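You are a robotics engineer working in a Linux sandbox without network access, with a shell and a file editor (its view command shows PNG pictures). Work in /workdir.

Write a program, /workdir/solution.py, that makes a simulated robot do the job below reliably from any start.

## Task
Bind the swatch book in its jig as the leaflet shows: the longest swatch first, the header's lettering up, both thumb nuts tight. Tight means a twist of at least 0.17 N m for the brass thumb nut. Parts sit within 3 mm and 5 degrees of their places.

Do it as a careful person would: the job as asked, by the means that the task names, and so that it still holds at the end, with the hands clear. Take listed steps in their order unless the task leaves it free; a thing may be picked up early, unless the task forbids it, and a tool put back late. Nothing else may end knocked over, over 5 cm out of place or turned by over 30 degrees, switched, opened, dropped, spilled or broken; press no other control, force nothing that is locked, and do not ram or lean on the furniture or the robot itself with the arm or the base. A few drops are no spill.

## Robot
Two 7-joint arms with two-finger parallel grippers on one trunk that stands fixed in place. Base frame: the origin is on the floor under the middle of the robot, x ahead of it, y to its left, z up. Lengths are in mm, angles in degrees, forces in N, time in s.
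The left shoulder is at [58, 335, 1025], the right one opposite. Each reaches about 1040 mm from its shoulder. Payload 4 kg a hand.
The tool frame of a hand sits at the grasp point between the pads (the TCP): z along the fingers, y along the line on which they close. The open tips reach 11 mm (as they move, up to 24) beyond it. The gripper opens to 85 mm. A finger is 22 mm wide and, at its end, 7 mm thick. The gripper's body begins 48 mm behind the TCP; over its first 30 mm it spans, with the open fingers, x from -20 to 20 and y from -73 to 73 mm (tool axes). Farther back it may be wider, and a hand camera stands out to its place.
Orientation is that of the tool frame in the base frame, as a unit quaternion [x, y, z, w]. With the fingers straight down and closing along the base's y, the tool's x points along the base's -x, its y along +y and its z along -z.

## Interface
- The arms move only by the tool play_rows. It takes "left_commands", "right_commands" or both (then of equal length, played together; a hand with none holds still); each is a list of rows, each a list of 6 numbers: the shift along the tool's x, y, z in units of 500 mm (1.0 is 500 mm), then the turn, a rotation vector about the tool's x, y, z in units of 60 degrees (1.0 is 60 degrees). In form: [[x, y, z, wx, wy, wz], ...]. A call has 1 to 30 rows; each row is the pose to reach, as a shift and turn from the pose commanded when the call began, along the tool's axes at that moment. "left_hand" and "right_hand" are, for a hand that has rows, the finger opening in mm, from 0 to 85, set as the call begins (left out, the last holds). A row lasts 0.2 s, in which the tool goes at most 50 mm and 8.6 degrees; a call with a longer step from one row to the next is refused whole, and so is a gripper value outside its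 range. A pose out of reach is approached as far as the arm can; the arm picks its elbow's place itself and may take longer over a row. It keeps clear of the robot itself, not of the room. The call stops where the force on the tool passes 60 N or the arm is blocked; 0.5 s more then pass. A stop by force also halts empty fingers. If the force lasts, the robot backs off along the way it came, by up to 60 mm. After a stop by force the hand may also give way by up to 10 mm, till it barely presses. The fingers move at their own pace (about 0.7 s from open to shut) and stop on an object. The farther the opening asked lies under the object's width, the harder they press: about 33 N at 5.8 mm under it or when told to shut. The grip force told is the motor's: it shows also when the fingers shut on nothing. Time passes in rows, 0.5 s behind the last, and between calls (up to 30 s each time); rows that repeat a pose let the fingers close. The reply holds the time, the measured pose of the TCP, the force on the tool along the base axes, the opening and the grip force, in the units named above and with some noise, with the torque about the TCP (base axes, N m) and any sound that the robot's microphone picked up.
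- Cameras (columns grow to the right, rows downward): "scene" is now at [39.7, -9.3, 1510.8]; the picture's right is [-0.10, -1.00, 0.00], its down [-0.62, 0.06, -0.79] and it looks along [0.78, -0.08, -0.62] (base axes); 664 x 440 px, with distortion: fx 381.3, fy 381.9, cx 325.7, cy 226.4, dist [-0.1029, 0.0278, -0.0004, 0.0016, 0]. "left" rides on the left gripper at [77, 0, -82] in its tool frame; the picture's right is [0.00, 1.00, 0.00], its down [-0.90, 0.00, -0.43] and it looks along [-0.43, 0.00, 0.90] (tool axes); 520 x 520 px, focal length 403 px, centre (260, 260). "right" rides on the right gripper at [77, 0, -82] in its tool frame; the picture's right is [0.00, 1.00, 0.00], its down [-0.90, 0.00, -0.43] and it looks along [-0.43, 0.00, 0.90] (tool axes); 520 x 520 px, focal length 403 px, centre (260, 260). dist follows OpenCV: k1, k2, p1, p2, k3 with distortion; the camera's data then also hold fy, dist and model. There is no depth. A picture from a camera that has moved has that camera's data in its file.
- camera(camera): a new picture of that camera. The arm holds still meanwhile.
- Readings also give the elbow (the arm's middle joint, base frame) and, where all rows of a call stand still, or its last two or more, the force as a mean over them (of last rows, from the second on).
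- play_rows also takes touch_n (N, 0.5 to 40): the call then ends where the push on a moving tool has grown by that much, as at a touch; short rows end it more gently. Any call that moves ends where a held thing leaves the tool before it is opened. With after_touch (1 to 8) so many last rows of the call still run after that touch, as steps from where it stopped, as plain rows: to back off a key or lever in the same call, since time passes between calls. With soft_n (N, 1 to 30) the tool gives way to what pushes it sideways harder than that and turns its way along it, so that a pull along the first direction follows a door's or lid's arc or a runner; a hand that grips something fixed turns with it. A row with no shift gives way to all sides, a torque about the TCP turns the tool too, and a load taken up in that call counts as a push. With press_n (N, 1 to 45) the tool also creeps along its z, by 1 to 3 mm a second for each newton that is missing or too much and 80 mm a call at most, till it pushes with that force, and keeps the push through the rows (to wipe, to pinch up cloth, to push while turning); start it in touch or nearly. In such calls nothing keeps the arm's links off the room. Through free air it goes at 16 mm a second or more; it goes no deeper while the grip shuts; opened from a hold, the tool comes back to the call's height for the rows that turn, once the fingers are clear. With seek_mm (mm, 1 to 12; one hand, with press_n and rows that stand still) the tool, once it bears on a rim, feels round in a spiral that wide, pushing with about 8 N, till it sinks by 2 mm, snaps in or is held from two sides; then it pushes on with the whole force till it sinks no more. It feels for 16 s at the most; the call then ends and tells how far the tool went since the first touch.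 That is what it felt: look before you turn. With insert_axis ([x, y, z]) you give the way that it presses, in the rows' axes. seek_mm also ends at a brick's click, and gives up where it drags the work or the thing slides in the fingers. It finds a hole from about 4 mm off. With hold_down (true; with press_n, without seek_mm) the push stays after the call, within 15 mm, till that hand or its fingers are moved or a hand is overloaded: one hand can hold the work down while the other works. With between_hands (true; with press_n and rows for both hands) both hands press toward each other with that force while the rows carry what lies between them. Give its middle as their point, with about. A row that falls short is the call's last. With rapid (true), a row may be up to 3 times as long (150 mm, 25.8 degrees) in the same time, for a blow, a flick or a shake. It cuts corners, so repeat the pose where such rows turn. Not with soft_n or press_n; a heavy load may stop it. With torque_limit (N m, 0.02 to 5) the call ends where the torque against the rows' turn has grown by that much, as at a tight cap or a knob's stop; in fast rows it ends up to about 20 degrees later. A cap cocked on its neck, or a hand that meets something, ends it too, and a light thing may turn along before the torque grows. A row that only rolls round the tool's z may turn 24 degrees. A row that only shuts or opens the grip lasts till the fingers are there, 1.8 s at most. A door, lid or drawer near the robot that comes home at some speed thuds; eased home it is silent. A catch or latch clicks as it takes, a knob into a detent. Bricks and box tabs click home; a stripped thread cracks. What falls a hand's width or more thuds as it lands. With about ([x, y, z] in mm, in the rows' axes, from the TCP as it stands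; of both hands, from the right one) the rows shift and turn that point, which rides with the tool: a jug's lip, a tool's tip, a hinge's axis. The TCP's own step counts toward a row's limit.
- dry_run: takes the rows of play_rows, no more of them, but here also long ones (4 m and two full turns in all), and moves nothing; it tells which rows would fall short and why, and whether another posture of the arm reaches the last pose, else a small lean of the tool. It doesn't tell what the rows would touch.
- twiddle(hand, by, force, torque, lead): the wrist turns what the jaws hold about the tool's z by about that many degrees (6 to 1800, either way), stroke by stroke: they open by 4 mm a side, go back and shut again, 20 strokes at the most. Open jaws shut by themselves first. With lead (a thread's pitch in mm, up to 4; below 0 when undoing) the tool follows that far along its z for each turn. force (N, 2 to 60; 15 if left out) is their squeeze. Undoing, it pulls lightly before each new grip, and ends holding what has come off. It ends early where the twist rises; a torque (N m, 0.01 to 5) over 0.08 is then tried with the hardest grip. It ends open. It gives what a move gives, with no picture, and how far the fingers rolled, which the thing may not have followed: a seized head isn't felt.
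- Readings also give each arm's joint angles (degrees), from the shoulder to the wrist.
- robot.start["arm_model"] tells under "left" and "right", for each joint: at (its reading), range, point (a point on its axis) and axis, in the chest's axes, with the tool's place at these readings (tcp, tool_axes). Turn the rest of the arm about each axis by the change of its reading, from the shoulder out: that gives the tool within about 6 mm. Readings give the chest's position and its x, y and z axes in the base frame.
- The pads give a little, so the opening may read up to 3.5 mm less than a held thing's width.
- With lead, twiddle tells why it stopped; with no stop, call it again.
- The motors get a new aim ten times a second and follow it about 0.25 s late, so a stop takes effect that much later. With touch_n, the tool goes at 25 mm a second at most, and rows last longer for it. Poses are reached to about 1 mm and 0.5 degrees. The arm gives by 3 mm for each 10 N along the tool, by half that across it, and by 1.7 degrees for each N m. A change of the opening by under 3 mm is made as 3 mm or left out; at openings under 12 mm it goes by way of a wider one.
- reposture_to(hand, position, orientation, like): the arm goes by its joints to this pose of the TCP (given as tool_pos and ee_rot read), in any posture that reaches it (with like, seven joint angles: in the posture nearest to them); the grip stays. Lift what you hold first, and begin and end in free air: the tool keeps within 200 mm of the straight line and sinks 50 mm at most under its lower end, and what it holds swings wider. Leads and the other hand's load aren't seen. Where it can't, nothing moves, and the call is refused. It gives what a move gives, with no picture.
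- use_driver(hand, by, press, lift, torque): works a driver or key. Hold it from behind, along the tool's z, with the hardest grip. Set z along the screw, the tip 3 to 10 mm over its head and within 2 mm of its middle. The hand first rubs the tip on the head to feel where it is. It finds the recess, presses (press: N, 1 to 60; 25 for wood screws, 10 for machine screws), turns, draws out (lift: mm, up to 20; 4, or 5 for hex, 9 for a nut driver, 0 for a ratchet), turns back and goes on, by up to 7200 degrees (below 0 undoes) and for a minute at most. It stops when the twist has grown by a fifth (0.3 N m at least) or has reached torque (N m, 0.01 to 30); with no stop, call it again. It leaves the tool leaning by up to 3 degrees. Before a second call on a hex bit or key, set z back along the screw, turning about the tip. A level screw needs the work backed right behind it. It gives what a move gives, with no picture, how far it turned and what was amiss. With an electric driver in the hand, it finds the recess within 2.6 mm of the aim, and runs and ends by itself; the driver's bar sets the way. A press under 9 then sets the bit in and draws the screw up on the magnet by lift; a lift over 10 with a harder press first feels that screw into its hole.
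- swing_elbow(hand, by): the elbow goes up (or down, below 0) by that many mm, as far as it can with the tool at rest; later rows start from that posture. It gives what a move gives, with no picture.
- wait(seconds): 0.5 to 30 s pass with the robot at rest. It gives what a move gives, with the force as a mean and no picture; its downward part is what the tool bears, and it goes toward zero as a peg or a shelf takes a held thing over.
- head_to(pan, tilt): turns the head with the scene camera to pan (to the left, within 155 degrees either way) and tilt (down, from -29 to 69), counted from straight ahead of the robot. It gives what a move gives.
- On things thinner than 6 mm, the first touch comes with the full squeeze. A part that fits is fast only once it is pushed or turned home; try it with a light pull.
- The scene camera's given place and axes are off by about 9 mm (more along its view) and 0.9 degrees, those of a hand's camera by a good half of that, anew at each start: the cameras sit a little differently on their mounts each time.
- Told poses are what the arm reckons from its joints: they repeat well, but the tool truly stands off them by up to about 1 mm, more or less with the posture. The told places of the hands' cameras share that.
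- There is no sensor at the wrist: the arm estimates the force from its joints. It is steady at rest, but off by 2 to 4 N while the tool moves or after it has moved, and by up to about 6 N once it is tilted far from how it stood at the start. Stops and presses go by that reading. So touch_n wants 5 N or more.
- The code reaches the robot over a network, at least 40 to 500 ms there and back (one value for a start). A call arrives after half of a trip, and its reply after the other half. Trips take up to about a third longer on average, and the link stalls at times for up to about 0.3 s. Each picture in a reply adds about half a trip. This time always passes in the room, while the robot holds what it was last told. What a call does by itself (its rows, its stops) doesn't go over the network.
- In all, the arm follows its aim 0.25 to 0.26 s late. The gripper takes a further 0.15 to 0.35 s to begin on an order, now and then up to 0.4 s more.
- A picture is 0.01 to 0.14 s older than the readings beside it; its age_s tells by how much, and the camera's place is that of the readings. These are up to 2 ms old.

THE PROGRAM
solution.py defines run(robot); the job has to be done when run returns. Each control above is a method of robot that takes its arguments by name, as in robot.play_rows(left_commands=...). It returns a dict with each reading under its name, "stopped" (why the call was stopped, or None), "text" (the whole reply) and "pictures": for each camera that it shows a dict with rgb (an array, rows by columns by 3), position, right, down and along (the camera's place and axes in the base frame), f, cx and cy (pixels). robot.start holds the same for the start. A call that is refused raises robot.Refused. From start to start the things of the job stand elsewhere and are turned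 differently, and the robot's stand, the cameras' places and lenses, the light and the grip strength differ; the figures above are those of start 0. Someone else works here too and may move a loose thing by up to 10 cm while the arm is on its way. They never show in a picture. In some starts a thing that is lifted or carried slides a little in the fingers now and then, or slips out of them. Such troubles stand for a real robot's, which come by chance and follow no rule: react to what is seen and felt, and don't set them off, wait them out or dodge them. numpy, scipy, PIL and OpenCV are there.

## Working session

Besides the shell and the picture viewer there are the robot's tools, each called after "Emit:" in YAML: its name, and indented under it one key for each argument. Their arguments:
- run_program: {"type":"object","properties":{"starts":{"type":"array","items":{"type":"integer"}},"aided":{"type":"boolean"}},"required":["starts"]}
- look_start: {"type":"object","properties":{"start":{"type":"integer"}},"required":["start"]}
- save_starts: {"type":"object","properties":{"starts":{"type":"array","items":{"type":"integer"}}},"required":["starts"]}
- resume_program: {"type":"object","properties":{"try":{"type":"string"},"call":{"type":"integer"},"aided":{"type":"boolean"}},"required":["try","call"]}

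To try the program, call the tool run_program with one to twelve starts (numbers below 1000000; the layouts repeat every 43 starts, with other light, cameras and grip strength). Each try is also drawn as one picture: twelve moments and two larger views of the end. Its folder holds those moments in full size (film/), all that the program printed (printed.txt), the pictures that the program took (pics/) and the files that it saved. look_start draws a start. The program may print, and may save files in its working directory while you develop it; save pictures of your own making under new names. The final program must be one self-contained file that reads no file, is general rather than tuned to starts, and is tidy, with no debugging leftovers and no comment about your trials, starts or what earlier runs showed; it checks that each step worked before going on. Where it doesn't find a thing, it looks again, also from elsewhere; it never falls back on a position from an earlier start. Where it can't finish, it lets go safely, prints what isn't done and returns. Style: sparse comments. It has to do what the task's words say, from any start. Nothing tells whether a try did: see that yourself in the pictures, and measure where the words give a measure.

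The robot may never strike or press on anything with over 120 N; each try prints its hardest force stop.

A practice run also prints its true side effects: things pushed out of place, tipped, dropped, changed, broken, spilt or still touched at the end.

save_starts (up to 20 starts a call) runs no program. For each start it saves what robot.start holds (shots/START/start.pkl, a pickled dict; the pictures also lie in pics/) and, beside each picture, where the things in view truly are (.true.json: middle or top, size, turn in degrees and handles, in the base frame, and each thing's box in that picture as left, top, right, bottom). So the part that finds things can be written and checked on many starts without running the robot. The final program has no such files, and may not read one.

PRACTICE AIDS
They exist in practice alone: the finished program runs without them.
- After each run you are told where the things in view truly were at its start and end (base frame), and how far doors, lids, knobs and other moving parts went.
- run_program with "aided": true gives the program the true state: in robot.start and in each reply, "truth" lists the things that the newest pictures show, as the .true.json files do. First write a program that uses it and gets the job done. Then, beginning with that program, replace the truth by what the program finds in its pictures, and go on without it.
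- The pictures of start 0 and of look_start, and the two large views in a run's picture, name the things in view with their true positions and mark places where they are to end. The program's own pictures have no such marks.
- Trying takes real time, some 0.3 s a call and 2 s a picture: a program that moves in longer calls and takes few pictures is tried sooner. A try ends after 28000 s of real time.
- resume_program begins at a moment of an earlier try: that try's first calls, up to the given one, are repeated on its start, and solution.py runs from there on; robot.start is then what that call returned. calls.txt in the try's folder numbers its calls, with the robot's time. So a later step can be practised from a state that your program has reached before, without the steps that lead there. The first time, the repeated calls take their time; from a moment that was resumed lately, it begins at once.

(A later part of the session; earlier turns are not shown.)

Emit:
run_program:
  starts: [3,7,11,16,18,19,0,5,12,1,15,6]
  aided: true

```text
start 3: the program ran to its end; ended at 84 s after 51 calls; force stops 0; side effects: none; picture: runs/007_start3/film.png
truly, at the start (base frame, mm): blue linen swatch middle [650.0, 295.0, 763.0], turned 180.0 degrees; cream linen swatch middle [650.0, -165.0, 763.0], turned 180.0 degrees; red linen swatch middle [650.0, 205.0, 763.0], turned 180.0 degrees; yellow linen swatch middle [650.0, -255.0, 763.0], turned 180.0 degrees; walnut header middle [570.0, 70.0, 764.0], turned -90.0 degrees; brass thumb nut middle [489.0, -27.0, 749.0], turned 168.0 degrees; brass thumb nut middle [617.0, -56.0, 759.0], turned 91.0 degrees; binding jig middle [650.0, 20.0, 750.0], turned -90.0 degrees; swatch book back middle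 [680.0, 20.0, 778.0], turned -90.0 degrees
truly, at the end (base frame, mm): blue linen swatch middle [650.0, 295.0, 763.0], turned 180.0 degrees; cream linen swatch middle [650.0, -165.0, 763.0], turned 180.0 degrees; red linen swatch middle [650.0, 205.0, 763.0], turned 180.0 degrees; yellow linen swatch middle [650.0, -255.0, 763.0], turned 180.0 degrees; walnut header middle [570.0, 70.0, 764.0], turned -90.0 degrees; brass thumb nut middle [489.0, -27.0, 749.0], turned 168.0 degrees; brass thumb nut middle [617.0, -56.0, 759.0], turned 91.0 degrees

 t 25.9 p [548.1, 30.6, 830.6] e [ 0.2 -0.3 -0. ] [ 0.1  -0.06  0.06] F [-1.6, 0.2, 0.4] M [-0.17, -0.02, 0.08] w 20.5 g 0.1 q [55, 52, 26, 74, 0, 60, -98]
 t 28.5 p [553.0, 70.7, 851.9] e [0.3 0.4 0.1] [-0.17  0.    0.  ] F [-0.7, 0.6, 0.6] M [-0.07, 0.11, 0.02] w 85.1 g 0.0 q [26, 44, -2, 78, 2, 58, -29]
 t 32.1 p [648.5, 129.7, 842.8] e [ 0.1  0.5 -0.2] [-0.    0.02  0.05] F [0.9, 0.4, 0.2] M [0.0, 0.28, -0.03] w 85.1 g 0.1 q [-7, 45, -29, 96, 11, 18, 26]
 t 35.2 p [466.9, -8.2, 809.7] e [-0.1  0.3 -0.1] [-0.02  0.08 -0.07] F [-0.5, -0.1, -0.6] M [-0.15, 0.16, 0.21] w 85.1 g 0.0 q [37, 37, -3, 110, 7, 14, -6]
 t 37.9 p [489.7, -23.6, 820.3] e [ 0.  -0.2 -0.1] [ 0.2  -0.06 -0.11] F [-0.3, 0.2, -0.2] M [-0.16, -0.17, 0.18] w 85.1 g 0.1 q [26, 49, -25, 79, 23, 57, 43]
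 t 42.2 p [485.5, -28.2, 821.1] e [0.  0.1 0.3] [-0.18  0.03  0.02] F [-0.5, 0.4, -0.1] M [-0.05, -0.28, -0.02] w 85.1 g 0.0 q [43, 46, 6, 81, -5, 54, -56]
 t 46.7 p [594.1, -39.8, 820.2] e [ 0.3 -0.   0.2] [0.07 0.09 0.07] F [-0.1, 0.7, -1.0] M [-0.14, 0.09, 0.22] w 85.1 g 0.0 q [30, 47, -8, 84, 12, 30, -9]
 t 49.4 p [617.1, -51.4, 830.2] e [-0.1  0.4 -0.1] [0.   0.08 0.05] F [0.9, -1.2, 0.4] M [0.11, 0.13, -0.16] w 85.1 g 0.1 q [27, 64, -24, 42, 22, 77, 51]
 t 53.4 p [613.4, -57.4, 830.8] e [-0.1  0.1  0.2] [ 0.09 -0.16  0.13] F [-1.6, 0.1, 0.1] M [-0.07, -0.28, 0.16] w 85.1 g 0.0 q [34, 62, -3, 43, 3, 75, -62]
 t 61.3 p [597.6, -269.2, 944.3] e [ 0.1  0.4 -0.4] [-0.17  0.2  -0.04] F [1.5, 2.1, 2.8] M [-0.18, 0.32, -0.16] w 85.1 g 0.0 q [16, 22, 11, 104, -1, 29, -6]
 t 63.4 p [597.4, -75.0, 944.2] e [-0.  -0.  -0.5] [-0.06 -0.04 -0.01] F [3.6, 0.4, -1.3] M [0.02, 0.42, -0.36] w 85.1 g 0.1 q [45, 31, 20, 92, 4, 37, -32]
 t 65.3 p [629.9, -164.5, 823.5] e [-0.1  0.2  0. ] [ 0.   -0.04  0.  ] F [1.0, 2.1, -1.1] M [-0.23, 0.12, -0.4] w 85.1 g 0.2 q [29, 40, 13, 101, 1, 16, -22]
 t 68.5 p [658.4, -119.8, 823.3] e [-0.2 -0.1 -0.1] [0.06 0.07 0.04] F [0.1, 1.5, -0.5] M [-0.3, 0.13, -0.15] w 50.5 g 0.2 q [49, 63, 43, 61, -14, 65, -84]
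 t 72.8 p [657.7, -204.6, 827.8] e [ 0.  -0.4  0.1] [ 0.12 -0.16 -0.09] F [1.1, -0.7, 2.2] M [-0.02, 0.53, -0.02] w 20.5 g 0.0 q [-13, 50, -29, 83, 9, 39, 49]
 t 75.6 p [662.0, -164.2, 848.2] e [-0.2  0.4 -0.2] [-0.    0.11  0.11] F [0.9, -2.0, 0.4] M [0.36, 0.11, -0.12] w 84.7 g 0.0 q [15, 53, -1, 60, 1, 68, -16]
 t 79.1 p [648.6, 65.9, 843.3] e [0.2 0.3 0. ] [-0.07 -0.15 -0.01] F [-0.3, 0.7, -0.5] M [-0.01, -0.06, -0.46] w 84.7 g 0.0 q [23, 49, -15, 80, 10, 22, 7]

start 7: the program ran to its end; ended at 76 s after 51 calls; force stops 0; side effects: none; picture: runs/007_start7/film.png
truly, at the start (base frame, mm): blue linen swatch middle [700.0, 145.0, 763.0], turned 180.0 degrees; cream linen swatch middle [700.0, -315.0, 763.0], turned 180.0 degrees; red linen swatch middle [700.0, 55.0, 763.0], turned 180.0 degrees; yellow linen swatch middle [700.0, -405.0, 763.0], turned 180.0 degrees; walnut header middle [620.0, -80.0, 764.0], turned -90.0 degrees; brass thumb nut middle [695.0, -467.0, 759.0], turned -2.0 degrees; brass thumb nut middle [540.0, -188.0, 751.0], turned 75.0 degrees; binding jig middle [700.0, -130.0, 750.0], turned -90.0 degrees; swatch book back middle [730.0, -130.0, 778.0], turned -90.0 degrees
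truly, at the end (base frame, mm): blue linen swatch middle [700.0, 145.0, 763.0], turned 180.0 degrees; cream linen swatch middle [700.0, -315.0, 763.0], turned 180.0 degrees; red linen swatch middle [700.0, 55.0, 763.0], turned 180.0 degrees; yellow linen swatch middle [700.0, -405.0, 763.0], turned 180.0 degrees; walnut header middle [620.0, -80.0, 764.0], turned -90.0 degrees; brass thumb nut middle [695.0, -467.0, 759.0], turned -2.0 degrees; brass thumb nut middle [540.0, -188.0, 751.0], turned 75.0 degrees
98.3, -118.6, 830.5] e [ 0.3  0.1 -0.1] [ 0.11 -0.04 -0.07] F [1.2, -0.6, -0.7] M [-0.03, 0.09, -0.01] w 20.4 g 0.1 q [50, 78, 22, 10, -2, 98, -104]
 t 27.5 p [602.5, -79.1, 851.2] e [ 0.1  0.5 -0.2] [-0.11 -0.06  0.  ] F [1.6, 0.2, 1.2] M [-0.14, 0.26, -0.03] w 85.2 g 0.0 q [38, 62, 2, 40, -2, 78, -36]
 t 30.9 p [698.7, -21.7, 843.4] e [ 0.2 -0.2  0.1] [-0.04  0.02 -0.04] F [1.1, 3.3, -2.9] M [-0.67, 0.0, -0.21] w 85.2 g 0.1 q [16, 52, -17, 74, 6, 27, 18]
 t 36.5 p [648.2, -419.8, 945.0] e [ 0.4  0.1 -0.1] [ 0.01  0.02 -0.06] F [0.3, 0.8, 1.6] M [-0.02, 0.25, -0.21] w 85.2 g 0.0 q [-22, 30, -17, 93, 8, 33, 4]
 t 38.4 p [647.6, -225.2, 944.3] e [ 0.1 -0.1 -0.4] [ 0.02  0.02 -0.11] F [0.0, 1.8, 0.5] M [-0.13, 0.08, -0.33] w 85.2 g 0.1 q [9, 29, -6, 93, 15, 34, -24]
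 t 40.1 p [680.6, -315.3, 823.9] e [ 0.3 -0.2  0.2] [-0.08 -0.09  0.1 ] F [-1.7, 2.5, 2.4] M [-0.4, 0.02, -0.33] w 85.2 g 0.0 q [-2, 42, -6, 96, 17, 17, -16]
 t 42.7 p [709.3, -270.2, 823.2] e [ 0.2 -0.3 -0.1] [ 0.04  0.02 -0.  ] F [-0.5, 2.0, 1.8] M [-0.18, 0.06, -0.13] w 50.4 g 0.1 q [29, 58, 28, 65, 2, 56, -80]
 t 46.7 p [707.7, -353.8, 828.1] e [ 0.  -0.   0.2] [ 0.04 -0.02 -0.07] F [-0.1, 0.0, 1.2] M [-0.07, -0.05, -0.25] w 20.4 g 0.1 q [-29, 60, -42, 67, 21, 54, 57]
 t 49.2 p [712.2, -314.4, 848.6] e [-0.1  0.3 -0. ] [0.   0.   0.11] F [1.2, 2.0, 0.9] M [-0.29, 0.18, 0.01] w 85.2 g 0.1 q [-5, 58, -17, 50, 15, 73, -8]
 t 52.5 p [698.5, -85.1, 843.4] e [ 0.1 -0.2  0.1] [-0.01  0.07 -0.09] F [0.0, 0.8, 0.1] M [0.04, -0.13, -0.19] w 85.2 g 0.1 q [-4, 52, -33, 82, 23, 26, 14]
 t 56.0 p [667.5, -461.1, 819.9] e [ 0.2 -0.1  0. ] [0.03 0.1  0.03] F [0.2, 2.7, 1.9] M [-0.37, 0.15, -0.21] w 85.2 g 0.0 q [-18, 44, -10, 90, 15, 27, -12]
 t 58.5 p [694.1, -462.8, 830.7] e [0.1 0.3 0.1] [-0.07 -0.09 -0.  ] F [1.2, 1.4, 1.2] M [-0.29, 0.26, -0.13] w 85.2 g 0.1 q [-10, 57, 5, 54, -5, 69, -58]
 t 62.5 p [692.4, -469.9, 830.0] e [-0.  -0.  -0.2] [-0.05 -0.02 -0.09] F [1.5, 0.5, 1.4] M [-0.04, 0.26, -0.08] w 85.2 g 0.1 q [-20, 59, -21, 53, 19, 70, 50]
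 t 66.5 p [511.8, -196.6, 812.6] e [-0.4 -0.3  0.4] [ 0.05 -0.06  0.12] F [-0.1, -0.5, 0.4] M [0.08, 0.09, -0.19] w 85.2 g 0.0 q [15, 32, -2, 121, 9, 7, -8]
 t 68.9 p [537.2, -185.9, 822.1] e [-0.  -0.3 -0.2] [0.02 0.05 0.04] F [1.5, 0.7, 2.7] M [-0.2, 0.34, -0.09] w 85.2 g 0.0 q [27, 40, 16, 94, -14, 48, -48]
 t 72.8 p [539.5, -192.2, 822.6] e [ 0.2 -0.2  0.1] [0.   0.   0.06] F [-0.9, 1.0, 0.4] M [-0.06, 0.0, -0.04] w 85.2 g 0.0 q [5, 42, -17, 93, 15, 48, 48]

start 11: the program ran to its end; ended at 83 s after 51 calls; force stops 0; side effects: none; picture: runs/007_start11/film.png
truly, at the start (base frame, mm): blue linen swatch middle [650.0, 145.0, 763.0], turned 180.0 degrees; cream linen swatch middle [650.0, -315.0, 763.0], turned 180.0 degrees; red linen swatch middle [650.0, 55.0, 763.0], turned 180.0 degrees; yellow linen swatch middle [650.0, -405.0, 763.0], turned 180.0 degrees; walnut header middle [570.0, -80.0, 764.0], turned -90.0 degrees; brass thumb nut middle [516.0, 41.0, 759.0], turned 137.0 degrees; brass thumb nut middle [488.0, -73.0, 749.0], turned -53.0 degrees; binding jig middle [650.0, -130.0, 750.0], turned -90.0 degrees; swatch book back middle [680.0, -130.0, 778.0], turned -90.0 degrees
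truly, at the end (base frame, mm): blue linen swatch middle [650.0, 145.0, 763.0], turned 180.0 degrees; cream linen swatch middle [650.0, -315.0, 763.0], turned 180.0 degrees; red linen swatch middle [650.0, 55.0, 763.0], turned 180.0 degrees; yellow linen swatch middle [650.0, -405.0, 763.0], turned 180.0 degrees; walnut header middle [570.0, -80.0, 764.0], turned -90.0 degrees; brass thumb nut middle [516.0, 41.0, 759.0], turned 137.0 degrees; brass thumb nut middle [488.0, -73.0, 749.0], turned -53.0 degrees; yellow air stapler magazine slide middle [315.0, 768.0, 762.0], slid to 0.0 (shut 0.0, open 110.0); yellow air stapler middle [333.0, 831.0, 762.0], turned -82.0 degrees
truly, parts that move: yellow air stapler magazine slide slides from 0 (shut) to 110 (open) mm: 0 at the start, 0 to 0 on the way, 0 at the end
5.2 p [547.9, -118.5, 829.8] e [ 0.1  0.1 -0.4] [-0.07 -0.08 -0.04] F [1.2, 0.4, 0.6] M [-0.06, 0.17, -0.01] w 20.5 g 0.0 q [55, 67, 15, 37, 5, 84, -109]
 t 28.0 p [552.1, -79.9, 851.9] e [-0.1  0.   0.1] [0.06 0.11 0.11] F [1.0, -1.9, 1.3] M [0.28, 0.09, -0.07] w 84.7 g 0.0 q [37, 55, -7, 54, 6, 71, -43]
 t 31.6 p [648.5, -21.4, 843.8] e [ 0.1 -0.1  0.3] [ 0.11 -0.04  0.  ] F [1.0, 1.6, 0.1] M [-0.29, 0.06, -0.26] w 84.7 g 0.1 q [13, 48, -24, 85, 22, 22, 1]
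 t 34.7 p [491.7, 56.7, 820.2] e [-0.1  0.2  0.2] [-0.25 -0.07  0.04] F [0.1, -0.1, -0.3] M [-0.12, -0.15, -0.15] w 84.7 g 0.1 q [26, 34, -8, 113, 19, 13, -18]
 t 37.5 p [516.9, 44.7, 830.4] e [ 0.4 -0.1 -0. ] [-0.04 -0.04 -0.19] F [0.3, -1.0, 1.6] M [0.1, -0.02, 0.07] w 84.7 g 0.0 q [12, 49, -36, 83, 31, 58, 37]
 t 41.8 p [512.4, 38.7, 830.0] e [-0.1 -0.3 -0.2] [0.1  0.08 0.12] F [1.0, 0.5, 0.4] M [-0.11, 0.24, -0.09] w 84.7 g 0.1 q [31, 44, -3, 84, 3, 53, -63]
 t 46.9 p [466.3, -53.5, 809.4] e [-0.5 -0.  -0.2] [-0.02 -0.09 -0.05] F [2.0, 1.3, 1.0] M [-0.26, 0.27, -0.19] w 84.7 g 0.1 q [33, 40, -15, 104, 30, 19, -27]
 t 49.7 p [489.2, -69.1, 820.3] e [ 0.2  0.1 -0.1] [ 0.07 -0.09 -0.06] F [0.9, 0.1, 0.5] M [-0.1, 0.1, -0.06] w 84.7 g 0.0 q [24, 57, -41, 72, 38, 65, 36]
 t 54.1 p [484.6, -74.1, 820.5] e [ 0.1 -0.   0. ] [0.   0.   0.04] F [0.7, 0.0, 1.4] M [-0.18, -0.01, -0.03] w 84.7 g 0.0 q [37, 50, -12, 72, 11, 58, -68]
 t 60.9 p [597.6, -418.9, 944.6] e [ 0.1  0.5 -0.3] [-0.11  0.2  -0.03] F [-1.6, 0.1, 2.2] M [-0.1, -0.13, -0.07] w 85.1 g 0.2 q [-16, 23, -6, 103, -5, 30, 15]
 t 63.1 p [596.8, -225.2, 945.2] e [-0.3 -0.1  0. ] [-0.11 -0.09 -0.02] F [0.3, 0.6, 2.0] M [-0.1, 0.22, 0.03] w 85.1 g 0.0 q [19, 23, 6, 103, 7, 29, -19]
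 t 65.0 p [629.5, -315.6, 823.1] e [-0.3 -0.3 -0.2] [0.16 0.02 0.09] F [-1.1, 0.9, 1.2] M [-0.23, -0.16, -0.06] w 85.1 g 0.1 q [1, 37, -1, 107, 5, 11, -6]
 t 68.0 p [659.1, -269.1, 823.1] e [ 0.1  0.3 -0.2] [-0.03 -0.07  0.06] F [-0.7, 1.2, 1.4] M [-0.09, -0.18, 0.16] w 50.4 g 0.1 q [40, 56, 43, 79, -13, 50, -71]
 t 72.4 p [657.3, -353.8, 828.1] e [-0.2 -0.   0.2] [ 0.11 -0.04 -0.07] F [-2.5, -1.8, 1.4] M [0.25, -0.41, 0.0] w 20.5 g 0.1 q [-31, 53, -36, 80, 12, 46, 61]
 t 75.2 p [662.9, -314.0, 848.0] e [ 0.3  0.5 -0.3] [-0.17  0.06  0.11] F [-0.3, 0.3, 0.7] M [0.09, -0.14, 0.21] w 85.1 g 0.1 q [-1, 50, -6, 66, 6, 64, -5]
 t 79.0 p [649.0, -84.0, 844.5] e [0.4 0.4 0.6] [ 0.05 -0.02 -0.15] F [-1.4, -0.5, 1.0] M [0.08, -0.31, 0.12] w 85.1 g 0.1 q [-1, 45, -27, 94, 13, 18, 19]

start 16: the program ran to its end; ended at 92 s after 51 calls; force stops 0; side effects: none; picture: runs/007_start16/film.png
truly, at the start (base frame, mm): blue linen swatch middle [650.0, 145.0, 763.0], turned 180.0 degrees; cream linen swatch middle [650.0, -315.0, 763.0], turned 180.0 degrees; red linen swatch middle [650.0, 55.0, 763.0], turned 180.0 degrees; yellow linen swatch middle [650.0, -405.0, 763.0], turned 180.0 degrees; walnut header middle [570.0, -80.0, 764.0], turned -90.0 degrees; brass thumb nut middle [487.0, -184.0, 749.0], turned -50.0 degrees; brass thumb nut middle [712.0, -482.0, 749.0], turned -33.0 degrees; binding jig middle [650.0, -130.0, 750.0], turned -90.0 degrees; swatch book back middle [680.0, -130.0, 778.0], turned -90.0 degrees
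truly, at the end (base frame, mm): blue linen swatch middle [650.0, 145.0, 763.0], turned 180.0 degrees; cream linen swatch middle [650.0, -315.0, 763.0], turned 180.0 degrees; red linen swatch middle [650.0, 55.0, 763.0], turned 180.0 degrees; yellow linen swatch middle [650.0, -405.0, 763.0], turned 180.0 degrees; walnut header middle [570.0, -80.0, 764.0], turned -90.0 degrees; brass thumb nut middle [487.0, -184.0, 749.0], turned -50.0 degrees; brass thumb nut middle [712.0, -482.0, 749.0], turned -33.0 degrees
[ 0.1 -0.1 -0.3] [ 0.06 -0.03  0.19] F [3.2, 1.3, 1.1] M [-0.24, 0.46, 0.16] w 20.4 g 0.2 q [53, 67, 9, 36, 11, 84, -111]
 t 31.4 p [552.3, -79.7, 852.5] e [-0.   0.1  0.4] [-0.11  0.   -0.06] F [2.9, 0.1, 0.0] M [0.1, 0.27, -0.05] w 85.2 g 0.2 q [34, 56, -15, 54, 13, 71, -46]
 t 35.4 p [648.3, -20.8, 843.2] e [ 0.   0.2 -0. ] [-0.06 -0.03 -0.03] F [1.8, 1.4, 1.6] M [-0.09, 0.26, -0.03] w 85.2 g 0.1 q [11, 49, -27, 85, 28, 22, -3]
 t 42.4 p [597.8, -419.9, 944.9] e [ 0.2  0.  -0.1] [-0.07  0.09  0.04] F [1.2, -1.7, -0.8] M [0.28, -0.04, 0.11] w 85.2 g 0.1 q [-36, 27, -33, 102, 21, 31, -7]
 t 44.9 p [598.0, -225.2, 944.3] e [ 0.3 -0.1 -0.4] [-0.06 -0.09 -0.25] F [-1.1, -1.3, -2.8] M [0.16, -0.37, -0.04] w 85.2 g 0.0 q [-2, 26, -23, 102, 32, 33, -42]
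 t 47.1 p [630.7, -314.9, 823.2] e [ 0.3  0.1 -0.1] [-0.07 -0.04  0.04] F [-0.4, -0.7, -0.5] M [0.17, -0.19, -0.05] w 85.2 g 0.1 q [-7, 39, -13, 106, 40, 14, -39]
 t 50.4 p [658.8, -270.0, 823.5] e [-0.  -0.2  0. ] [ 0.05 -0.05  0.06] F [0.4, -2.6, -0.5] M [0.3, -0.15, -0.13] w 50.4 g 0.0 q [25, 50, 14, 78, 19, 50, -93]
 t 55.1 p [657.2, -354.1, 828.2] e [-0.2 -0.2  0.3] [ 0.02 -0.09 -0.09] F [1.3, 0.7, -0.4] M [-0.21, 0.27, 0.08] w 20.4 g 0.0 q [-39, 60, -56, 80, 36, 52, 44]
 t 58.2 p [662.9, -314.9, 849.0] e [0.3 0.1 0.2] [-0.11  0.11  0.06] F [0.6, -2.0, -2.5] M [0.33, 0.14, -0.01] w 85.2 g 0.0 q [-13, 54, -32, 65, 27, 68, -18]
 t 62.4 p [648.9, -84.3, 843.9] e [0.3 0.2 0.3] [ 0.05  0.04 -0.03] F [1.0, 1.0, -1.0] M [-0.04, 0.25, 0.04] w 85.2 g 0.1 q [-9, 50, -42, 93, 44, 23, -6]
 t 66.1 p [460.1, -192.7, 809.4] e [ 0.   0.3 -0.2] [ 0.12 -0.07 -0.13] F [0.1, -0.8, -0.7] M [0.17, 0.03, -0.01] w 85.2 g 0.1 q [17, 29, -2, 130, 40, 1, -40]
 t 69.2 p [483.9, -181.0, 819.5] e [-0.1  0.2 -0.5] [0.02 0.05 0.08] F [-0.7, -2.2, -2.1] M [0.19, -0.15, -0.02] w 85.2 g 0.0 q [13, 36, -8, 104, 8, 41, -67]
 t 73.7 p [486.3, -187.8, 820.4] e [ 0. -0. -0.] [-0.01 -0.08  0.  ] F [0.4, -1.3, -2.4] M [0.17, 0.15, 0.02] w 85.2 g 0.0 q [-8, 43, -41, 103, 37, 49, 28]
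 t 79.7 p [684.9, -475.5, 808.8] e [ 0.3  0.  -0.5] [ 0.05 -0.04 -0.02] F [1.5, -0.4, 0.9] M [-0.04, 0.12, -0.05] w 85.2 g 0.0 q [-21, 48, -13, 86, 19, 28, -15]
 t 82.7 p [710.9, -478.0, 819.5] e [ 0.   0.2 -0.5] [-0.05  0.03 -0.02] F [0.3, -1.6, -1.3] M [0.19, -0.01, 0.12] w 85.2 g 0.0 q [-13, 61, -1, 47, 1, 72, -61]
 t 87.4 p [709.5, -485.1, 820.1] e [ 0.1 -0.2 -0.2] [0.05 0.02 0.15] F [1.2, 0.0, -1.9] M [0.08, 0.36, 0.14] w 85.2 g 0.1 q [-22, 64, -24, 46, 23, 74, 51]

start 18: the program ran to its end; ended at 82 s after 51 calls; force stops 0; side effects: none; picture: runs/007_start18/film.png
truly, at the start (base frame, mm): blue linen swatch middle [650.0, 245.0, 763.0], turned 180.0 degrees; cream linen swatch middle [650.0, -215.0, 763.0], turned 180.0 degrees; red linen swatch middle [650.0, 155.0, 763.0], turned 180.0 degrees; yellow linen swatch middle [650.0, -305.0, 763.0], turned 180.0 degrees; walnut header middle [570.0, 20.0, 764.0], turned -90.0 degrees; brass thumb nut middle [485.0, -186.0, 752.0], turned 94.0 degrees; brass thumb nut middle [600.0, -385.0, 752.0], turned 179.0 degrees; binding jig middle [650.0, -30.0, 750.0], turned -90.0 degrees; swatch book back middle [680.0, -30.0, 778.0], turned -90.0 degrees
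truly, at the end (base frame, mm): blue linen swatch middle [650.0, 245.0, 763.0], turned 180.0 degrees; cream linen swatch middle [650.0, -215.0, 763.0], turned 180.0 degrees; red linen swatch middle [650.0, 155.0, 763.0], turned 180.0 degrees; yellow linen swatch middle [650.0, -305.0, 763.0], turned 180.0 degrees; walnut header middle [570.0, 20.0, 764.0], turned -90.0 degrees; brass thumb nut middle [485.0, -186.0, 752.0], turned 94.0 degrees; brass thumb nut middle [600.0, -385.0, 752.0], turned 179.0 degrees
[547.3, -19.0, 830.1] e [-0.2 -0.1 -0.3] [ 0.07 -0.01  0.11] F [-0.3, 0.0, -0.1] M [0.03, -0.11, 0.02] w 20.3 g 0.2 q [47, 54, 4, 64, 17, 68, -112]
 t 27.6 p [552.7, 20.1, 851.6] e [ 0.2  0.  -0. ] [-0.17  0.17 -0.11] F [0.1, 0.4, -1.3] M [0.06, -0.2, 0.15] w 85.3 g 0.1 q [21, 49, -22, 71, 18, 63, -44]
 t 31.2 p [648.4, 79.2, 842.7] e [ 0.1  0.2 -0.3] [ 0.05 -0.    0.06] F [0.8, -0.9, -0.3] M [0.11, -0.02, 0.0] w 85.3 g 0.1 q [-6, 48, -37, 93, 36, 21, -1]
 t 37.5 p [597.7, -319.4, 944.1] e [ 0.1  0.3 -0.5] [-0.1   0.02 -0.08] F [1.5, -1.3, 0.0] M [0.36, 0.31, 0.21] w 85.3 g 0.0 q [-3, 22, -6, 105, 7, 28, -8]
 t 39.8 p [597.1, -125.3, 944.8] e [-0.2 -0.2 -0.2] [-0.1   0.02 -0.08] F [1.9, -0.1, 0.2] M [0.12, 0.25, -0.16] w 85.3 g 0.0 q [30, 27, 4, 96, 16, 35, -38]
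 t 41.8 p [630.3, -215.1, 823.1] e [ 0.1 -0.1 -0.2] [0.1  0.02 0.08] F [2.2, -0.7, 1.0] M [0.08, 0.52, -0.01] w 85.3 g 0.1 q [16, 39, 3, 104, 17, 14, -30]
 t 44.7 p [658.9, -169.3, 823.4] e [ 0.   0.2 -0. ] [-0.03 -0.07  0.06] F [-0.2, 0.4, 0.2] M [-0.18, 0.0, 0.08] w 50.5 g 0.0 q [42, 57, 31, 68, -1, 58, -88]
 t 49.1 p [658.2, -254.0, 827.7] e [ 0.3 -0.1  0. ] [ 0.14  0.04 -0.06] F [2.4, -0.9, -1.5] M [0.27, 0.24, 0.04] w 20.3 g 0.0 q [-24, 54, -42, 82, 22, 43, 44]
 t 51.8 p [662.0, -214.3, 848.4] e [-0.2  0.3 -0.1] [-0.06 -0.17  0.11] F [0.6, -1.0, -0.8] M [0.09, 0.09, 0.03] w 85.3 g 0.0 q [4, 52, -15, 64, 13, 66, -19]
 t 55.5 p [648.4, 15.4, 842.4] e [ 0.1  0.1 -0.4] [-0.16  0.15 -0.13] F [2.2, -2.5, 1.3] M [0.4, 0.27, 0.11] w 85.3 g 0.1 q [12, 49, -26, 85, 25, 22, -1]
 t 59.1 p [458.3, -195.0, 812.5] e [ 0.1  0.1 -0.2] [ 0.04 -0.1   0.11] F [1.2, -1.3, 0.6] M [0.22, 0.14, -0.08] w 85.3 g 0.0 q [17, 28, -1, 130, 22, 1, -22]
 t 61.9 p [482.4, -183.1, 823.6] e [0.1 0.2 0.1] [ 0.07  0.03 -0.1 ] F [0.9, 1.0, -0.5] M [-0.21, 0.35, 0.04] w 85.3 g 0.1 q [23, 35, 6, 104, -6, 41, -55]
 t 66.2 p [484.7, -190.0, 823.5] e [ 0.2 -0.1  0. ] [-0.04 -0.04  0.04] F [1.2, 0.7, 0.9] M [-0.18, 0.12, -0.07] w 85.3 g 0.1 q [1, 38, -26, 103, 24, 44, 39]
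 t 71.4 p [571.8, -382.5, 812.4] e [ 0.1 -0.2 -0.2] [0.05 0.08 0.01] F [3.0, 0.6, -0.5] M [-0.08, 0.55, -0.14] w 85.3 g 0.0 q [-7, 35, -1, 113, 1, 12, 0]
 t 74.2 p [598.2, -381.0, 822.7] e [-0.1  0.3 -0.4] [-0.05  0.03  0.03] F [0.8, -0.4, -2.0] M [-0.09, 0.22, -0.12] w 85.3 g 0.1 q [6, 45, 20, 84, -18, 54, -47]
 t 78.3 p [597.4, -388.2, 823.4] e [-0.2 -0.1 -0. ] [ 0.   -0.13  0.04] F [2.3, 1.1, 0.7] M [-0.19, 0.41, -0.02] w 85.3 g 0.0 q [-13, 45, -12, 84, 10, 52, 53]

start 19: the program ran to its end; ended at 87 s after 51 calls; force stops 0; side effects: none; picture: runs/007_start19/film.png
truly, at the start (base frame, mm): blue linen swatch middle [650.0, 245.0, 763.0], turned -180.0 degrees; cream linen swatch middle [650.0, -215.0, 763.0], turned -180.0 degrees; red linen swatch middle [650.0, 155.0, 763.0], turned -180.0 degrees; yellow linen swatch middle [650.0, -305.0, 763.0], turned -180.0 degrees; walnut header middle [570.0, 20.0, 764.0], turned -90.0 degrees; brass thumb nut middle [657.0, -365.0, 759.0], turned -39.0 degrees; brass thumb nut middle [607.0, -383.0, 752.0], turned -1.0 degrees; binding jig middle [650.0, -30.0, 750.0], turned -90.0 degrees; swatch book back middle [680.0, -30.0, 778.0], turned -90.0 degrees
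truly, at the end (base frame, mm): blue linen swatch middle [650.0, 245.0, 763.0], turned -180.0 degrees; cream linen swatch middle [650.0, -215.0, 763.0], turned -180.0 degrees; red linen swatch middle [650.0, 155.0, 763.0], turned -180.0 degrees; yellow linen swatch middle [650.0, -305.0, 763.0], turned -180.0 degrees; walnut header middle [570.0, 20.0, 764.0], turned -90.0 degrees; brass thumb nut middle [657.0, -365.0, 759.0], turned -39.0 degrees; brass thumb nut middle [607.0, -383.0, 752.0], turned -1.0 degrees
 p [547.5, -19.0, 830.1] e [-0.1 -0.1 -0.3] [ 0.09  0.01 -0.07] F [-0.7, -2.2, 1.3] M [0.24, -0.11, 0.08] w 20.5 g 0.0 q [56, 56, 23, 64, 1, 66, -102]
 t 29.4 p [552.9, 20.6, 851.8] e [0.3 0.3 0.1] [-0.17  0.06  0.06] F [1.8, -1.4, -1.0] M [0.14, 0.36, 0.04] w 85.1 g 0.1 q [30, 47, -3, 72, 2, 61, -34]
 t 33.3 p [648.4, 78.9, 843.7] e [0.1 0.1 0.2] [ 0.11 -0.04  0.  ] F [1.7, -0.9, -0.3] M [0.01, 0.31, 0.03] w 85.1 g 0.1 q [0, 45, -26, 93, 14, 18, 18]
 t 39.8 p [597.4, -319.5, 944.4] e [-0.   0.2 -0.4] [-0.07  0.02  0.04] F [-0.7, -0.3, 0.3] M [0.13, 0.11, -0.05] w 85.1 g 0.0 q [-6, 22, -10, 105, 10, 28, -10]
 t 42.1 p [597.3, -124.9, 945.4] e [-0.1  0.   0.1] [-0.07  0.02  0.04] F [-0.2, -0.6, 2.0] M [0.18, 0.14, -0.14] w 85.1 g 0.0 q [25, 27, -2, 96, 20, 36, -41]
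 t 44.2 p [629.7, -215.4, 823.9] e [-0.2 -0.2  0.2] [-0.01  0.02  0.06] F [-1.0, -0.2, 0.7] M [0.23, 0.07, -0.01] w 85.1 g 0.0 q [15, 38, 1, 104, 23, 14, -36]
 t 47.2 p [658.3, -169.3, 823.4] e [-0.3  0.2 -0. ] [ 0.07 -0.14  0.  ] F [0.0, -1.2, 1.3] M [0.42, 0.2, -0.12] w 50.6 g 0.2 q [40, 56, 27, 68, 3, 58, -91]
 t 51.7 p [657.8, -254.3, 827.9] e [ 0.1 -0.3  0.1] [ 0.16 -0.02  0.02] F [-0.4, 0.7, 0.9] M [0.06, 0.28, -0.03] w 20.5 g 0.1 q [-25, 54, -44, 82, 26, 44, 42]
 t 54.5 p [662.4, -214.8, 848.5] e [ 0.   0.1 -0.1] [-0.11  0.11 -0.  ] F [0.2, 0.2, 0.5] M [0.0, 0.15, 0.01] w 85.1 g 0.0 q [3, 53, -18, 63, 16, 67, -20]
 t 58.4 p [649.1, 14.9, 843.4] e [ 0.4 -0.2  0.1] [ 0.03 -0.05 -0.03] F [-1.7, 0.6, 1.3] M [-0.08, 0.05, -0.14] w 85.1 g 0.1 q [10, 49, -29, 86, 30, 22, -4]
 t 62.4 p [628.4, -363.2, 820.2] e [-0.1  0.1  0.2] [ 0.07 -0.03 -0.06] F [-0.3, -0.2, 0.9] M [0.18, 0.17, 0.01] w 85.1 g 0.0 q [-12, 40, -12, 101, 22, 21, -19]
 t 65.3 p [655.6, -361.2, 830.6] e [0.2 0.2 0.1] [0.06 0.1  0.01] F [-0.7, -0.3, 1.8] M [0.1, 0.09, -0.01] w 85.1 g 0.2 q [-3, 50, 0, 69, 0, 61, -60]
 t 69.5 p [655.1, -368.7, 829.8] e [ 0.1 -0.3 -0.3] [-0.18 -0.03  0.04] F [-1.1, -0.5, 0.6] M [0.17, -0.04, -0.03] w 85.1 g 0.1 q [-17, 54, -29, 69, 26, 64, 44]
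 t 76.1 p [578.1, -379.7, 813.1] e [-0.3  0.3  0.1] [0.07 0.03 0.05] F [-0.2, 0.0, 0.9] M [0.11, 0.12, -0.03] w 85.1 g 0.1 q [-10, 36, -5, 112, 13, 13, -12]
 t 79.0 p [605.3, -380.0, 823.5] e [-0.1 -0.2  0. ] [0.03 0.05 0.01] F [0.0, 1.4, 0.9] M [-0.15, 0.13, 0.06] w 85.1 g 0.1 q [0, 45, 9, 82, -8, 54, -54]
 t 83.2 p [604.8, -385.8, 823.0] e [ 0.   0.2 -0.2] [-0.05 -0.03 -0.03] F [0.1, 1.9, 1.0] M [-0.11, 0.1, -0.02] w 85.1 g 0.1 q [-18, 47, -21, 82, 19, 55, 46]

start 0: the program ran to its end; ended at 84 s after 51 calls; force stops 0; side effects: none; picture: runs/007_start0/film.png
truly, at the start (base frame, mm): blue linen swatch middle [750.0, 245.0, 763.0], turned -180.0 degrees; cream linen swatch middle [750.0, -215.0, 763.0], turned -180.0 degrees; red linen swatch middle [750.0, 155.0, 763.0], turned -180.0 degrees; yellow linen swatch middle [750.0, -305.0, 763.0], turned -180.0 degrees; walnut header middle [670.0, 20.0, 764.0], turned -90.0 degrees; brass thumb nut middle [649.0, -123.0, 759.0], turned -144.0 degrees; brass thumb nut middle [604.0, -182.0, 759.0], turned 3.0 degrees
truly, at the end (base frame, mm): blue linen swatch middle [750.0, 245.0, 763.0], turned -180.0 degrees; cream linen swatch middle [750.0, -215.0, 763.0], turned -180.0 degrees; red linen swatch middle [750.0, 155.0, 763.0], turned -180.0 degrees; yellow linen swatch middle [750.0, -305.0, 763.0], turned -180.0 degrees; walnut header middle [670.0, 20.0, 764.0], turned -90.0 degrees; brass thumb nut middle [649.0, -123.0, 759.0], turned -144.0 degrees; brass thumb nut middle [604.0, -182.0, 759.0], turned 3.0 degrees
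19.2, 830.6] e [-0.1 -0.2 -0. ] [-0.01  0.02  0.03] F [0.4, 0.1, 1.4] M [-0.16, 0.0, -0.02] w 20.3 g 0.2 q [42, 67, 11, 36, 10, 80, -99]
 t 28.3 p [652.6, 20.7, 852.0] e [0.1 0.3 0.2] [-0.11 -0.06 -0.06] F [0.1, 0.4, -0.7] M [-0.13, 0.01, -0.01] w 85.3 g 0.1 q [24, 60, -10, 44, 9, 76, -31]
 t 31.9 p [748.1, 79.3, 843.6] e [-0.1  0.3  0.2] [ 0.03 -0.06  0.06] F [2.6, 0.0, 0.5] M [-0.09, 0.42, -0.12] w 85.3 g 0.0 q [-1, 56, -31, 70, 18, 32, 20]
 t 38.5 p [698.3, -320.7, 944.7] e [ 0.4 -0.4 -0.2] [-0.11  0.02 -0.02] F [1.1, -1.3, 0.6] M [0.02, 0.36, 0.13] w 85.3 g 0.0 q [-4, 34, -8, 85, 10, 37, -8]
 t 40.8 p [697.8, -125.3, 945.4] e [ 0.2 -0.2  0.1] [ 0.01  0.02 -0.06] F [-0.5, -1.1, -0.8] M [0.01, -0.04, -0.04] w 85.3 g 0.1 q [22, 38, -1, 76, 14, 43, -30]
 t 42.7 p [729.7, -215.6, 823.0] e [-0.2 -0.3 -0.2] [ 0.02  0.02 -0.11] F [0.7, -1.0, -0.3] M [-0.02, 0.19, 0.05] w 85.3 g 0.0 q [11, 48, -2, 82, 14, 26, -24]
 t 45.8 p [759.1, -169.7, 823.9] e [ 0.1 -0.   0.2] [ 0.09 -0.08  0.07] F [-0.6, -3.5, -0.4] M [0.2, -0.1, 0.13] w 50.4 g 0.1 q [29, 70, 24, 34, 2, 76, -86]
 t 50.2 p [757.6, -254.3, 827.4] e [-0.  -0.3 -0.1] [ 0.11  0.09 -0.05] F [1.1, -1.3, 0.2] M [0.02, 0.24, 0.08] w 20.3 g 0.0 q [-14, 63, -35, 54, 16, 58, 52]
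 t 52.9 p [762.3, -214.5, 847.9] e [-0.   0.2 -0.4] [ 0.    0.11 -0.11] F [0.7, -1.7, -0.2] M [0.22, -0.07, 0.11] w 85.3 g 0.1 q [8, 72, -11, 19, 11, 90, -12]
 t 57.3 p [747.1, 15.1, 842.6] e [-0.6 -0.1 -0.3] [-0.12 -0.05  0.05] F [0.8, 0.0, 0.8] M [-0.26, 0.37, 0.08] w 85.3 g 0.0 q [10, 59, -28, 62, 20, 35, 12]
 t 60.5 p [622.4, -133.7, 819.9] e [ 0.1 -0.6  0. ] [-0.04  0.06  0.07] F [0.2, -1.1, 0.0] M [-0.04, 0.06, 0.08] w 85.3 g 0.1 q [12, 42, -10, 96, 17, 24, -14]
 t 63.2 p [646.2, -120.2, 829.4] e [ 0.   0.2 -0.5] [ 0.   -0.    0.02] F [0.8, -1.9, -0.4] M [-0.03, 0.16, -0.1] w 85.3 g 0.1 q [21, 54, 2, 62, -2, 64, -59]
 t 67.3 p [648.3, -127.2, 830.7] e [ 0.  -0.2  0.1] [-0.03  0.12  0.12] F [0.7, -0.4, -0.2] M [-0.03, 0.1, 0.05] w 85.3 g 0.1 q [9, 56, -24, 61, 22, 67, 48]
 t 72.3 p [575.9, -190.1, 819.7] e [-0.3 -0.3 -0.1] [ 0.08 -0.1  -0.07] F [1.2, -0.3, -0.6] M [-0.17, 0.27, 0.13] w 85.3 g 0.0 q [12, 36, -4, 109, 9, 15, -8]
 t 75.1 p [602.1, -178.8, 830.1] e [ 0.4  0.3 -0.2] [-0.16  0.07 -0.12] F [0.2, -0.6, 0.7] M [-0.07, -0.02, -0.02] w 85.3 g 0.0 q [23, 46, 13, 78, -11, 57, -52]
 t 79.5 p [602.8, -186.3, 830.3] e [-0.1 -0.3 -0.1] [0.   0.   0.12] F [0.5, -0.5, -0.7] M [-0.04, 0.06, 0.01] w 85.3 g 0.1 q [5, 48, -18, 78, 16, 57, 49]

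start 5: the program ran to its end; ended at 79 s after 51 calls; force stops 0; side effects: none; picture: runs/007_start5/film.png
truly, at the start (base frame, mm): blue linen swatch middle [750.0, 195.0, 763.0], turned 180.0 degrees; cream linen swatch middle [750.0, -265.0, 763.0], turned 180.0 degrees; red linen swatch middle [750.0, 105.0, 763.0], turned 180.0 degrees; yellow linen swatch middle [750.0, -355.0, 763.0], turned 180.0 degrees; walnut header middle [670.0, -30.0, 764.0], turned -90.0 degrees; brass thumb nut middle [640.0, 118.0, 759.0], turned 127.0 degrees; brass thumb nut middle [654.0, -383.0, 759.0], turned 8.0 degrees
truly, at the end (base frame, mm): blue linen swatch middle [750.0, 195.0, 763.0], turned 180.0 degrees; cream linen swatch middle [750.0, -265.0, 763.0], turned 180.0 degrees; red linen swatch middle [750.0, 105.0, 763.0], turned 180.0 degrees; yellow linen swatch middle [750.0, -355.0, 763.0], turned 180.0 degrees; walnut header middle [670.0, -30.0, 764.0], turned -90.0 degrees; brass thumb nut middle [640.0, 118.0, 759.0], turned 127.0 degrees; brass thumb nut middle [654.0, -383.0, 759.0], turned 8.0 degrees; yellow air stapler magazine slide middle [415.0, 818.0, 762.0], slid to -0.0 (shut 0.0, open 110.0)
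truly, parts that move: yellow air stapler magazine slide slides from 0 (shut) to 110 (open) mm: -0 at the start, -0 to -0 on the way, -0 at the end
9]
 t 24.9 p [647.4, -68.9, 830.6] e [-0.1 -0.1 -0. ] [ 0.15 -0.07 -0.15] F [-0.9, -0.5, 2.5] M [-0.3, 0.01, -0.15] w 20.4 g 0.0 q [44, 77, 19, 12, 2, 95, -99]
 t 27.7 p [652.5, -29.5, 851.6] e [ 0.1  0.2 -0. ] [ 0.    0.06 -0.06] F [-1.6, -0.5, 1.8] M [-0.29, -0.15, -0.03] w 85.2 g 0.1 q [31, 65, -1, 32, 0, 83, -31]
 t 31.3 p [749.1, 29.1, 843.6] e [0.4 0.2 0.2] [-0.05  0.04  0.03] F [-0.1, -0.2, 1.0] M [-0.17, 0.1, 0.13] w 85.2 g 0.1 q [9, 56, -20, 66, 6, 33, 25]
 t 34.0 p [613.8, 128.6, 819.6] e [ 0.3  0.4 -0.1] [-0.01 -0.11  0.05] F [-0.3, 0.7, 1.3] M [-0.16, 0.02, -0.11] w 85.2 g 0.1 q [19, 41, -2, 98, 3, 22, -3]
 t 36.6 p [639.4, 121.2, 830.2] e [ 0.  -0.3 -0.1] [ 0.04  0.04 -0.13] F [0.4, -0.6, 1.8] M [-0.3, 0.14, -0.1] w 85.2 g 0.1 q [11, 55, -20, 63, 18, 65, 50]
 t 40.9 p [636.9, 114.9, 830.7] e [-0.1 -0.3  0.1] [0.   0.   0.03] F [0.8, -0.1, 1.4] M [-0.22, 0.27, -0.24] w 85.2 g 0.2 q [24, 53, 8, 64, -7, 64, -56]
 t 47.5 p [698.8, -370.0, 944.2] e [ 0.7  0.  -0.5] [0.06 0.02 0.01] F [2.1, -0.6, -1.0] M [-0.1, 0.12, 0.3] w 85.2 g 0.1 q [-16, 35, -19, 84, 16, 38, -8]
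 t 49.7 p [697.7, -174.9, 944.7] e [ 0.1  0.  -0.2] [-0.11  0.02 -0.02] F [1.4, 0.6, 0.1] M [-0.18, 0.1, 0.12] w 85.2 g 0.0 q [10, 37, -12, 80, 23, 42, -32]
 t 51.5 p [729.8, -266.4, 823.2] e [-0.1 -0.7 -0.1] [-0.11  0.02 -0.02] F [2.2, 0.8, 0.0] M [-0.23, 0.17, 0.13] w 85.2 g 0.0 q [1, 48, -10, 84, 24, 26, -26]
 t 54.4 p [759.3, -219.7, 823.4] e [ 0.2 -0.  -0. ] [ 0.02 -0.13 -0.09] F [2.1, 0.8, 0.4] M [-0.17, 0.19, -0.24] w 50.4 g 0.0 q [25, 66, 18, 43, 9, 70, -86]
 t 58.7 p [757.7, -303.8, 827.6] e [ 0. -0. -0.] [0.12 0.02 0.07] F [0.7, 0.7, -0.4] M [-0.07, 0.06, 0.21] w 20.4 g 0.0 q [-21, 65, -43, 53, 23, 60, 53]
 t 61.3 p [762.0, -264.9, 847.9] e [-0.2  0.1 -0.4] [-0.06  0.06 -0.11] F [1.3, -0.6, 1.2] M [-0.03, 0.11, 0.13] w 85.2 g 0.1 q [2, 70, -21, 24, 19, 87, -10]
 t 65.0 p [748.2, -33.9, 843.9] e [-0.   0.4  0.3] [-0.07 -0.03  0.06] F [2.0, -1.3, 0.1] M [0.07, 0.12, 0.5] w 85.2 g 0.0 q [2, 59, -35, 66, 27, 35, 11]
 t 68.8 p [626.3, -381.1, 819.7] e [ 0.3 -0.3 -0.1] [0.03 0.03 0.05] F [2.0, -0.3, -1.0] M [0.05, 0.15, 0.11] w 85.2 g 0.0 q [-13, 40, -12, 102, 21, 21, -18]
 t 71.5 p [652.3, -379.6, 830.2] e [-0.  -0.  -0.1] [-0.03 -0.05  0.13] F [1.0, -0.7, -0.9] M [0.1, 0.0, 0.01] w 85.2 g 0.0 q [-4, 50, 2, 70, -2, 60, -59]
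 t 75.5 p [651.9, -386.3, 829.6] e [ 0.  -0.1 -0.4] [ 0.    0.   -0.12] F [0.5, 0.6, -0.5] M [-0.18, -0.03, 0.09] w 85.2 g 0.0 q [-18, 53, -27, 69, 24, 63, 45]

start 12: the program ran to its end; ended at 78 s after 51 calls; force stops 0; side effects: none; picture: runs/007_start12/film.png
truly, at the start (base frame, mm): blue linen swatch middle [650.0, 95.0, 763.0], turned -180.0 degrees; cream linen swatch middle [650.0, -365.0, 763.0], turned -180.0 degrees; red linen swatch middle [650.0, 5.0, 763.0], turned -180.0 degrees; yellow linen swatch middle [650.0, -455.0, 763.0], turned -180.0 degrees; walnut header middle [570.0, -130.0, 764.0], turned -90.0 degrees; brass thumb nut middle [522.0, -206.0, 759.0], turned -172.0 degrees; brass thumb nut middle [522.0, -402.0, 759.0], turned -175.0 degrees; binding jig middle [650.0, -180.0, 750.0], turned -90.0 degrees; swatch book back middle [680.0, -180.0, 778.0], turned -90.0 degrees
truly, at the end (base frame, mm): blue linen swatch middle [650.0, 95.0, 763.0], turned -180.0 degrees; cream linen swatch middle [650.0, -365.0, 763.0], turned -180.0 degrees; red linen swatch middle [650.0, 5.0, 763.0], turned -180.0 degrees; yellow linen swatch middle [650.0, -455.0, 763.0], turned -180.0 degrees; walnut header middle [570.0, -130.0, 764.0], turned -90.0 degrees; brass thumb nut middle [522.0, -206.0, 759.0], turned -172.0 degrees; brass thumb nut middle [522.0, -402.0, 759.0], turned -175.0 degrees; loose thread middle [517.0, 524.0, 741.0]
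30.5] e [-0.4  0.9 -0.1] [-0.11 -0.22 -0.15] F [0.6, -0.7, 0.6] M [0.12, 0.12, 0.26] w 20.4 g 0.0 q [54, 81, 11, 2, 8, 103, -110]
 t 27.5 p [553.3, -130.9, 852.0] e [ 0.5 -0.5  0.2] [-0.06  0.17  0.06] F [-1.4, -0.2, 0.2] M [-0.05, -0.16, 0.06] w 85.2 g 0.0 q [40, 62, -9, 41, 8, 78, -46]
 t 30.8 p [648.8, -71.7, 843.5] e [ 0.3 -0.2  0.1] [ 0.03 -0.13 -0.05] F [-1.4, 0.5, 0.8] M [-0.13, -0.22, 0.11] w 85.2 g 0.1 q [20, 50, -21, 79, 21, 24, -2]
 t 37.0 p [598.0, -469.4, 944.3] e [ 0.3  0.3 -0.4] [ 0.01  0.09 -0.06] F [0.2, 1.0, -0.9] M [-0.13, 0.01, -0.28] w 85.2 g 0.1 q [-20, 25, -1, 101, -14, 32, 29]
 t 39.0 p [597.0, -275.0, 945.7] e [-0.2  0.   0.3] [ 0.02  0.09 -0.11] F [-0.4, 0.2, -0.7] M [-0.08, -0.12, -0.07] w 85.2 g 0.1 q [15, 22, 10, 105, -2, 29, -5]
 t 40.8 p [629.9, -365.5, 823.7] e [-0.1 -0.2  0.1] [ 0.1  -0.03  0.08] F [-0.3, 0.9, -0.8] M [-0.13, -0.03, -0.3] w 85.2 g 0.0 q [-6, 38, -2, 107, -6, 11, 11]
 t 43.5 p [659.2, -319.5, 824.1] e [0.2 0.1 0.3] [-0.12 -0.1   0.02] F [0.3, 0.6, -0.5] M [-0.1, 0.15, -0.05] w 50.3 g 0.1 q [39, 57, 50, 82, -22, 47, -60]
 t 47.6 p [657.3, -404.0, 827.4] e [-0.2 -0.1 -0.1] [-0.06 -0.07 -0.09] F [-0.1, 0.9, -0.1] M [-0.13, 0.02, -0.21] w 20.4 g 0.0 q [-31, 52, -27, 77, 2, 49, 73]
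 t 50.1 p [662.3, -364.6, 848.3] e [-0.   0.2 -0.2] [0.11 0.06 0.  ] F [1.1, 2.2, -0.5] M [-0.38, 0.09, -0.07] w 85.2 g 0.0 q [-2, 50, 2, 66, -2, 64, 5]
 t 53.6 p [648.5, -134.5, 844.0] e [0.1 0.1 0.4] [-0.12 -0.05  0.05] F [-0.7, 0.3, -1.9] M [0.0, -0.17, -0.27] w 85.2 g 0.1 q [-5, 44, -24, 96, 0, 18, 36]
 t 56.4 p [494.3, -214.6, 820.2] e [-0.1 -0.6  0.2] [ 0.1  -0.09 -0.08] F [-0.3, -1.2, -1.2] M [0.12, 0.08, -0.08] w 85.2 g 0.0 q [15, 29, 1, 125, -8, 6, 8]
 t 58.9 p [519.7, -203.2, 829.6] e [ 0.2  0.1 -0.4] [-0.04  0.2  -0.03] F [1.8, 1.5, 0.3] M [-0.22, 0.22, -0.03] w 85.2 g 0.1 q [35, 40, 30, 98, -25, 49, -38]
 t 63.0 p [521.2, -209.7, 830.4] e [ 0.1 -0.  -0. ] [ 0.02 -0.13  0.09] F [0.8, 1.8, -1.3] M [-0.29, 0.1, -0.01] w 85.2 g 0.1 q [13, 37, -2, 98, 2, 45, 59]
 t 67.8 p [493.9, -398.1, 819.8] e [ 0.  -0.2 -0. ] [-0.01  0.18 -0.06] F [0.2, -0.2, -0.6] M [0.18, 0.03, -0.05] w 85.2 g 0.1 q [-4, 28, 7, 126, -29, 7, 28]
 t 70.3 p [520.2, -398.5, 830.6] e [-0.2 -0.   0.1] [-0.08 -0.01 -0.02] F [0.0, -0.3, -1.2] M [-0.07, 0.09, -0.11] w 85.2 g 0.0 q [20, 42, 45, 101, -36, 52, -28]
 t 74.4 p [519.7, -404.7, 830.0] e [ 0.   0.1 -0.2] [0.   0.   0.15] F [1.9, 1.9, -0.6] M [-0.4, 0.41, -0.2] w 85.2 g 0.0 q [-1, 36, 13, 100, -11, 45, 70]

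start 1: the program ran to its end; ended at 81 s after 51 calls; force stops 0; side effects: none; picture: runs/007_start1/film.png
truly, at the start (base frame, mm): blue linen swatch middle [650.0, 195.0, 763.0], turned 180.0 degrees; cream linen swatch middle [650.0, -265.0, 763.0], turned 180.0 degrees; red linen swatch middle [650.0, 105.0, 763.0], turned 180.0 degrees; yellow linen swatch middle [650.0, -355.0, 763.0], turned 180.0 degrees; walnut header middle [570.0, -30.0, 764.0], turned -90.0 degrees; brass thumb nut middle [535.0, 121.0, 759.0], turned -32.0 degrees; brass thumb nut middle [744.0, -333.0, 759.0], turned -142.0 degrees; binding jig middle [650.0, -80.0, 750.0], turned -90.0 degrees; swatch book back middle [680.0, -80.0, 778.0], turned -90.0 degrees
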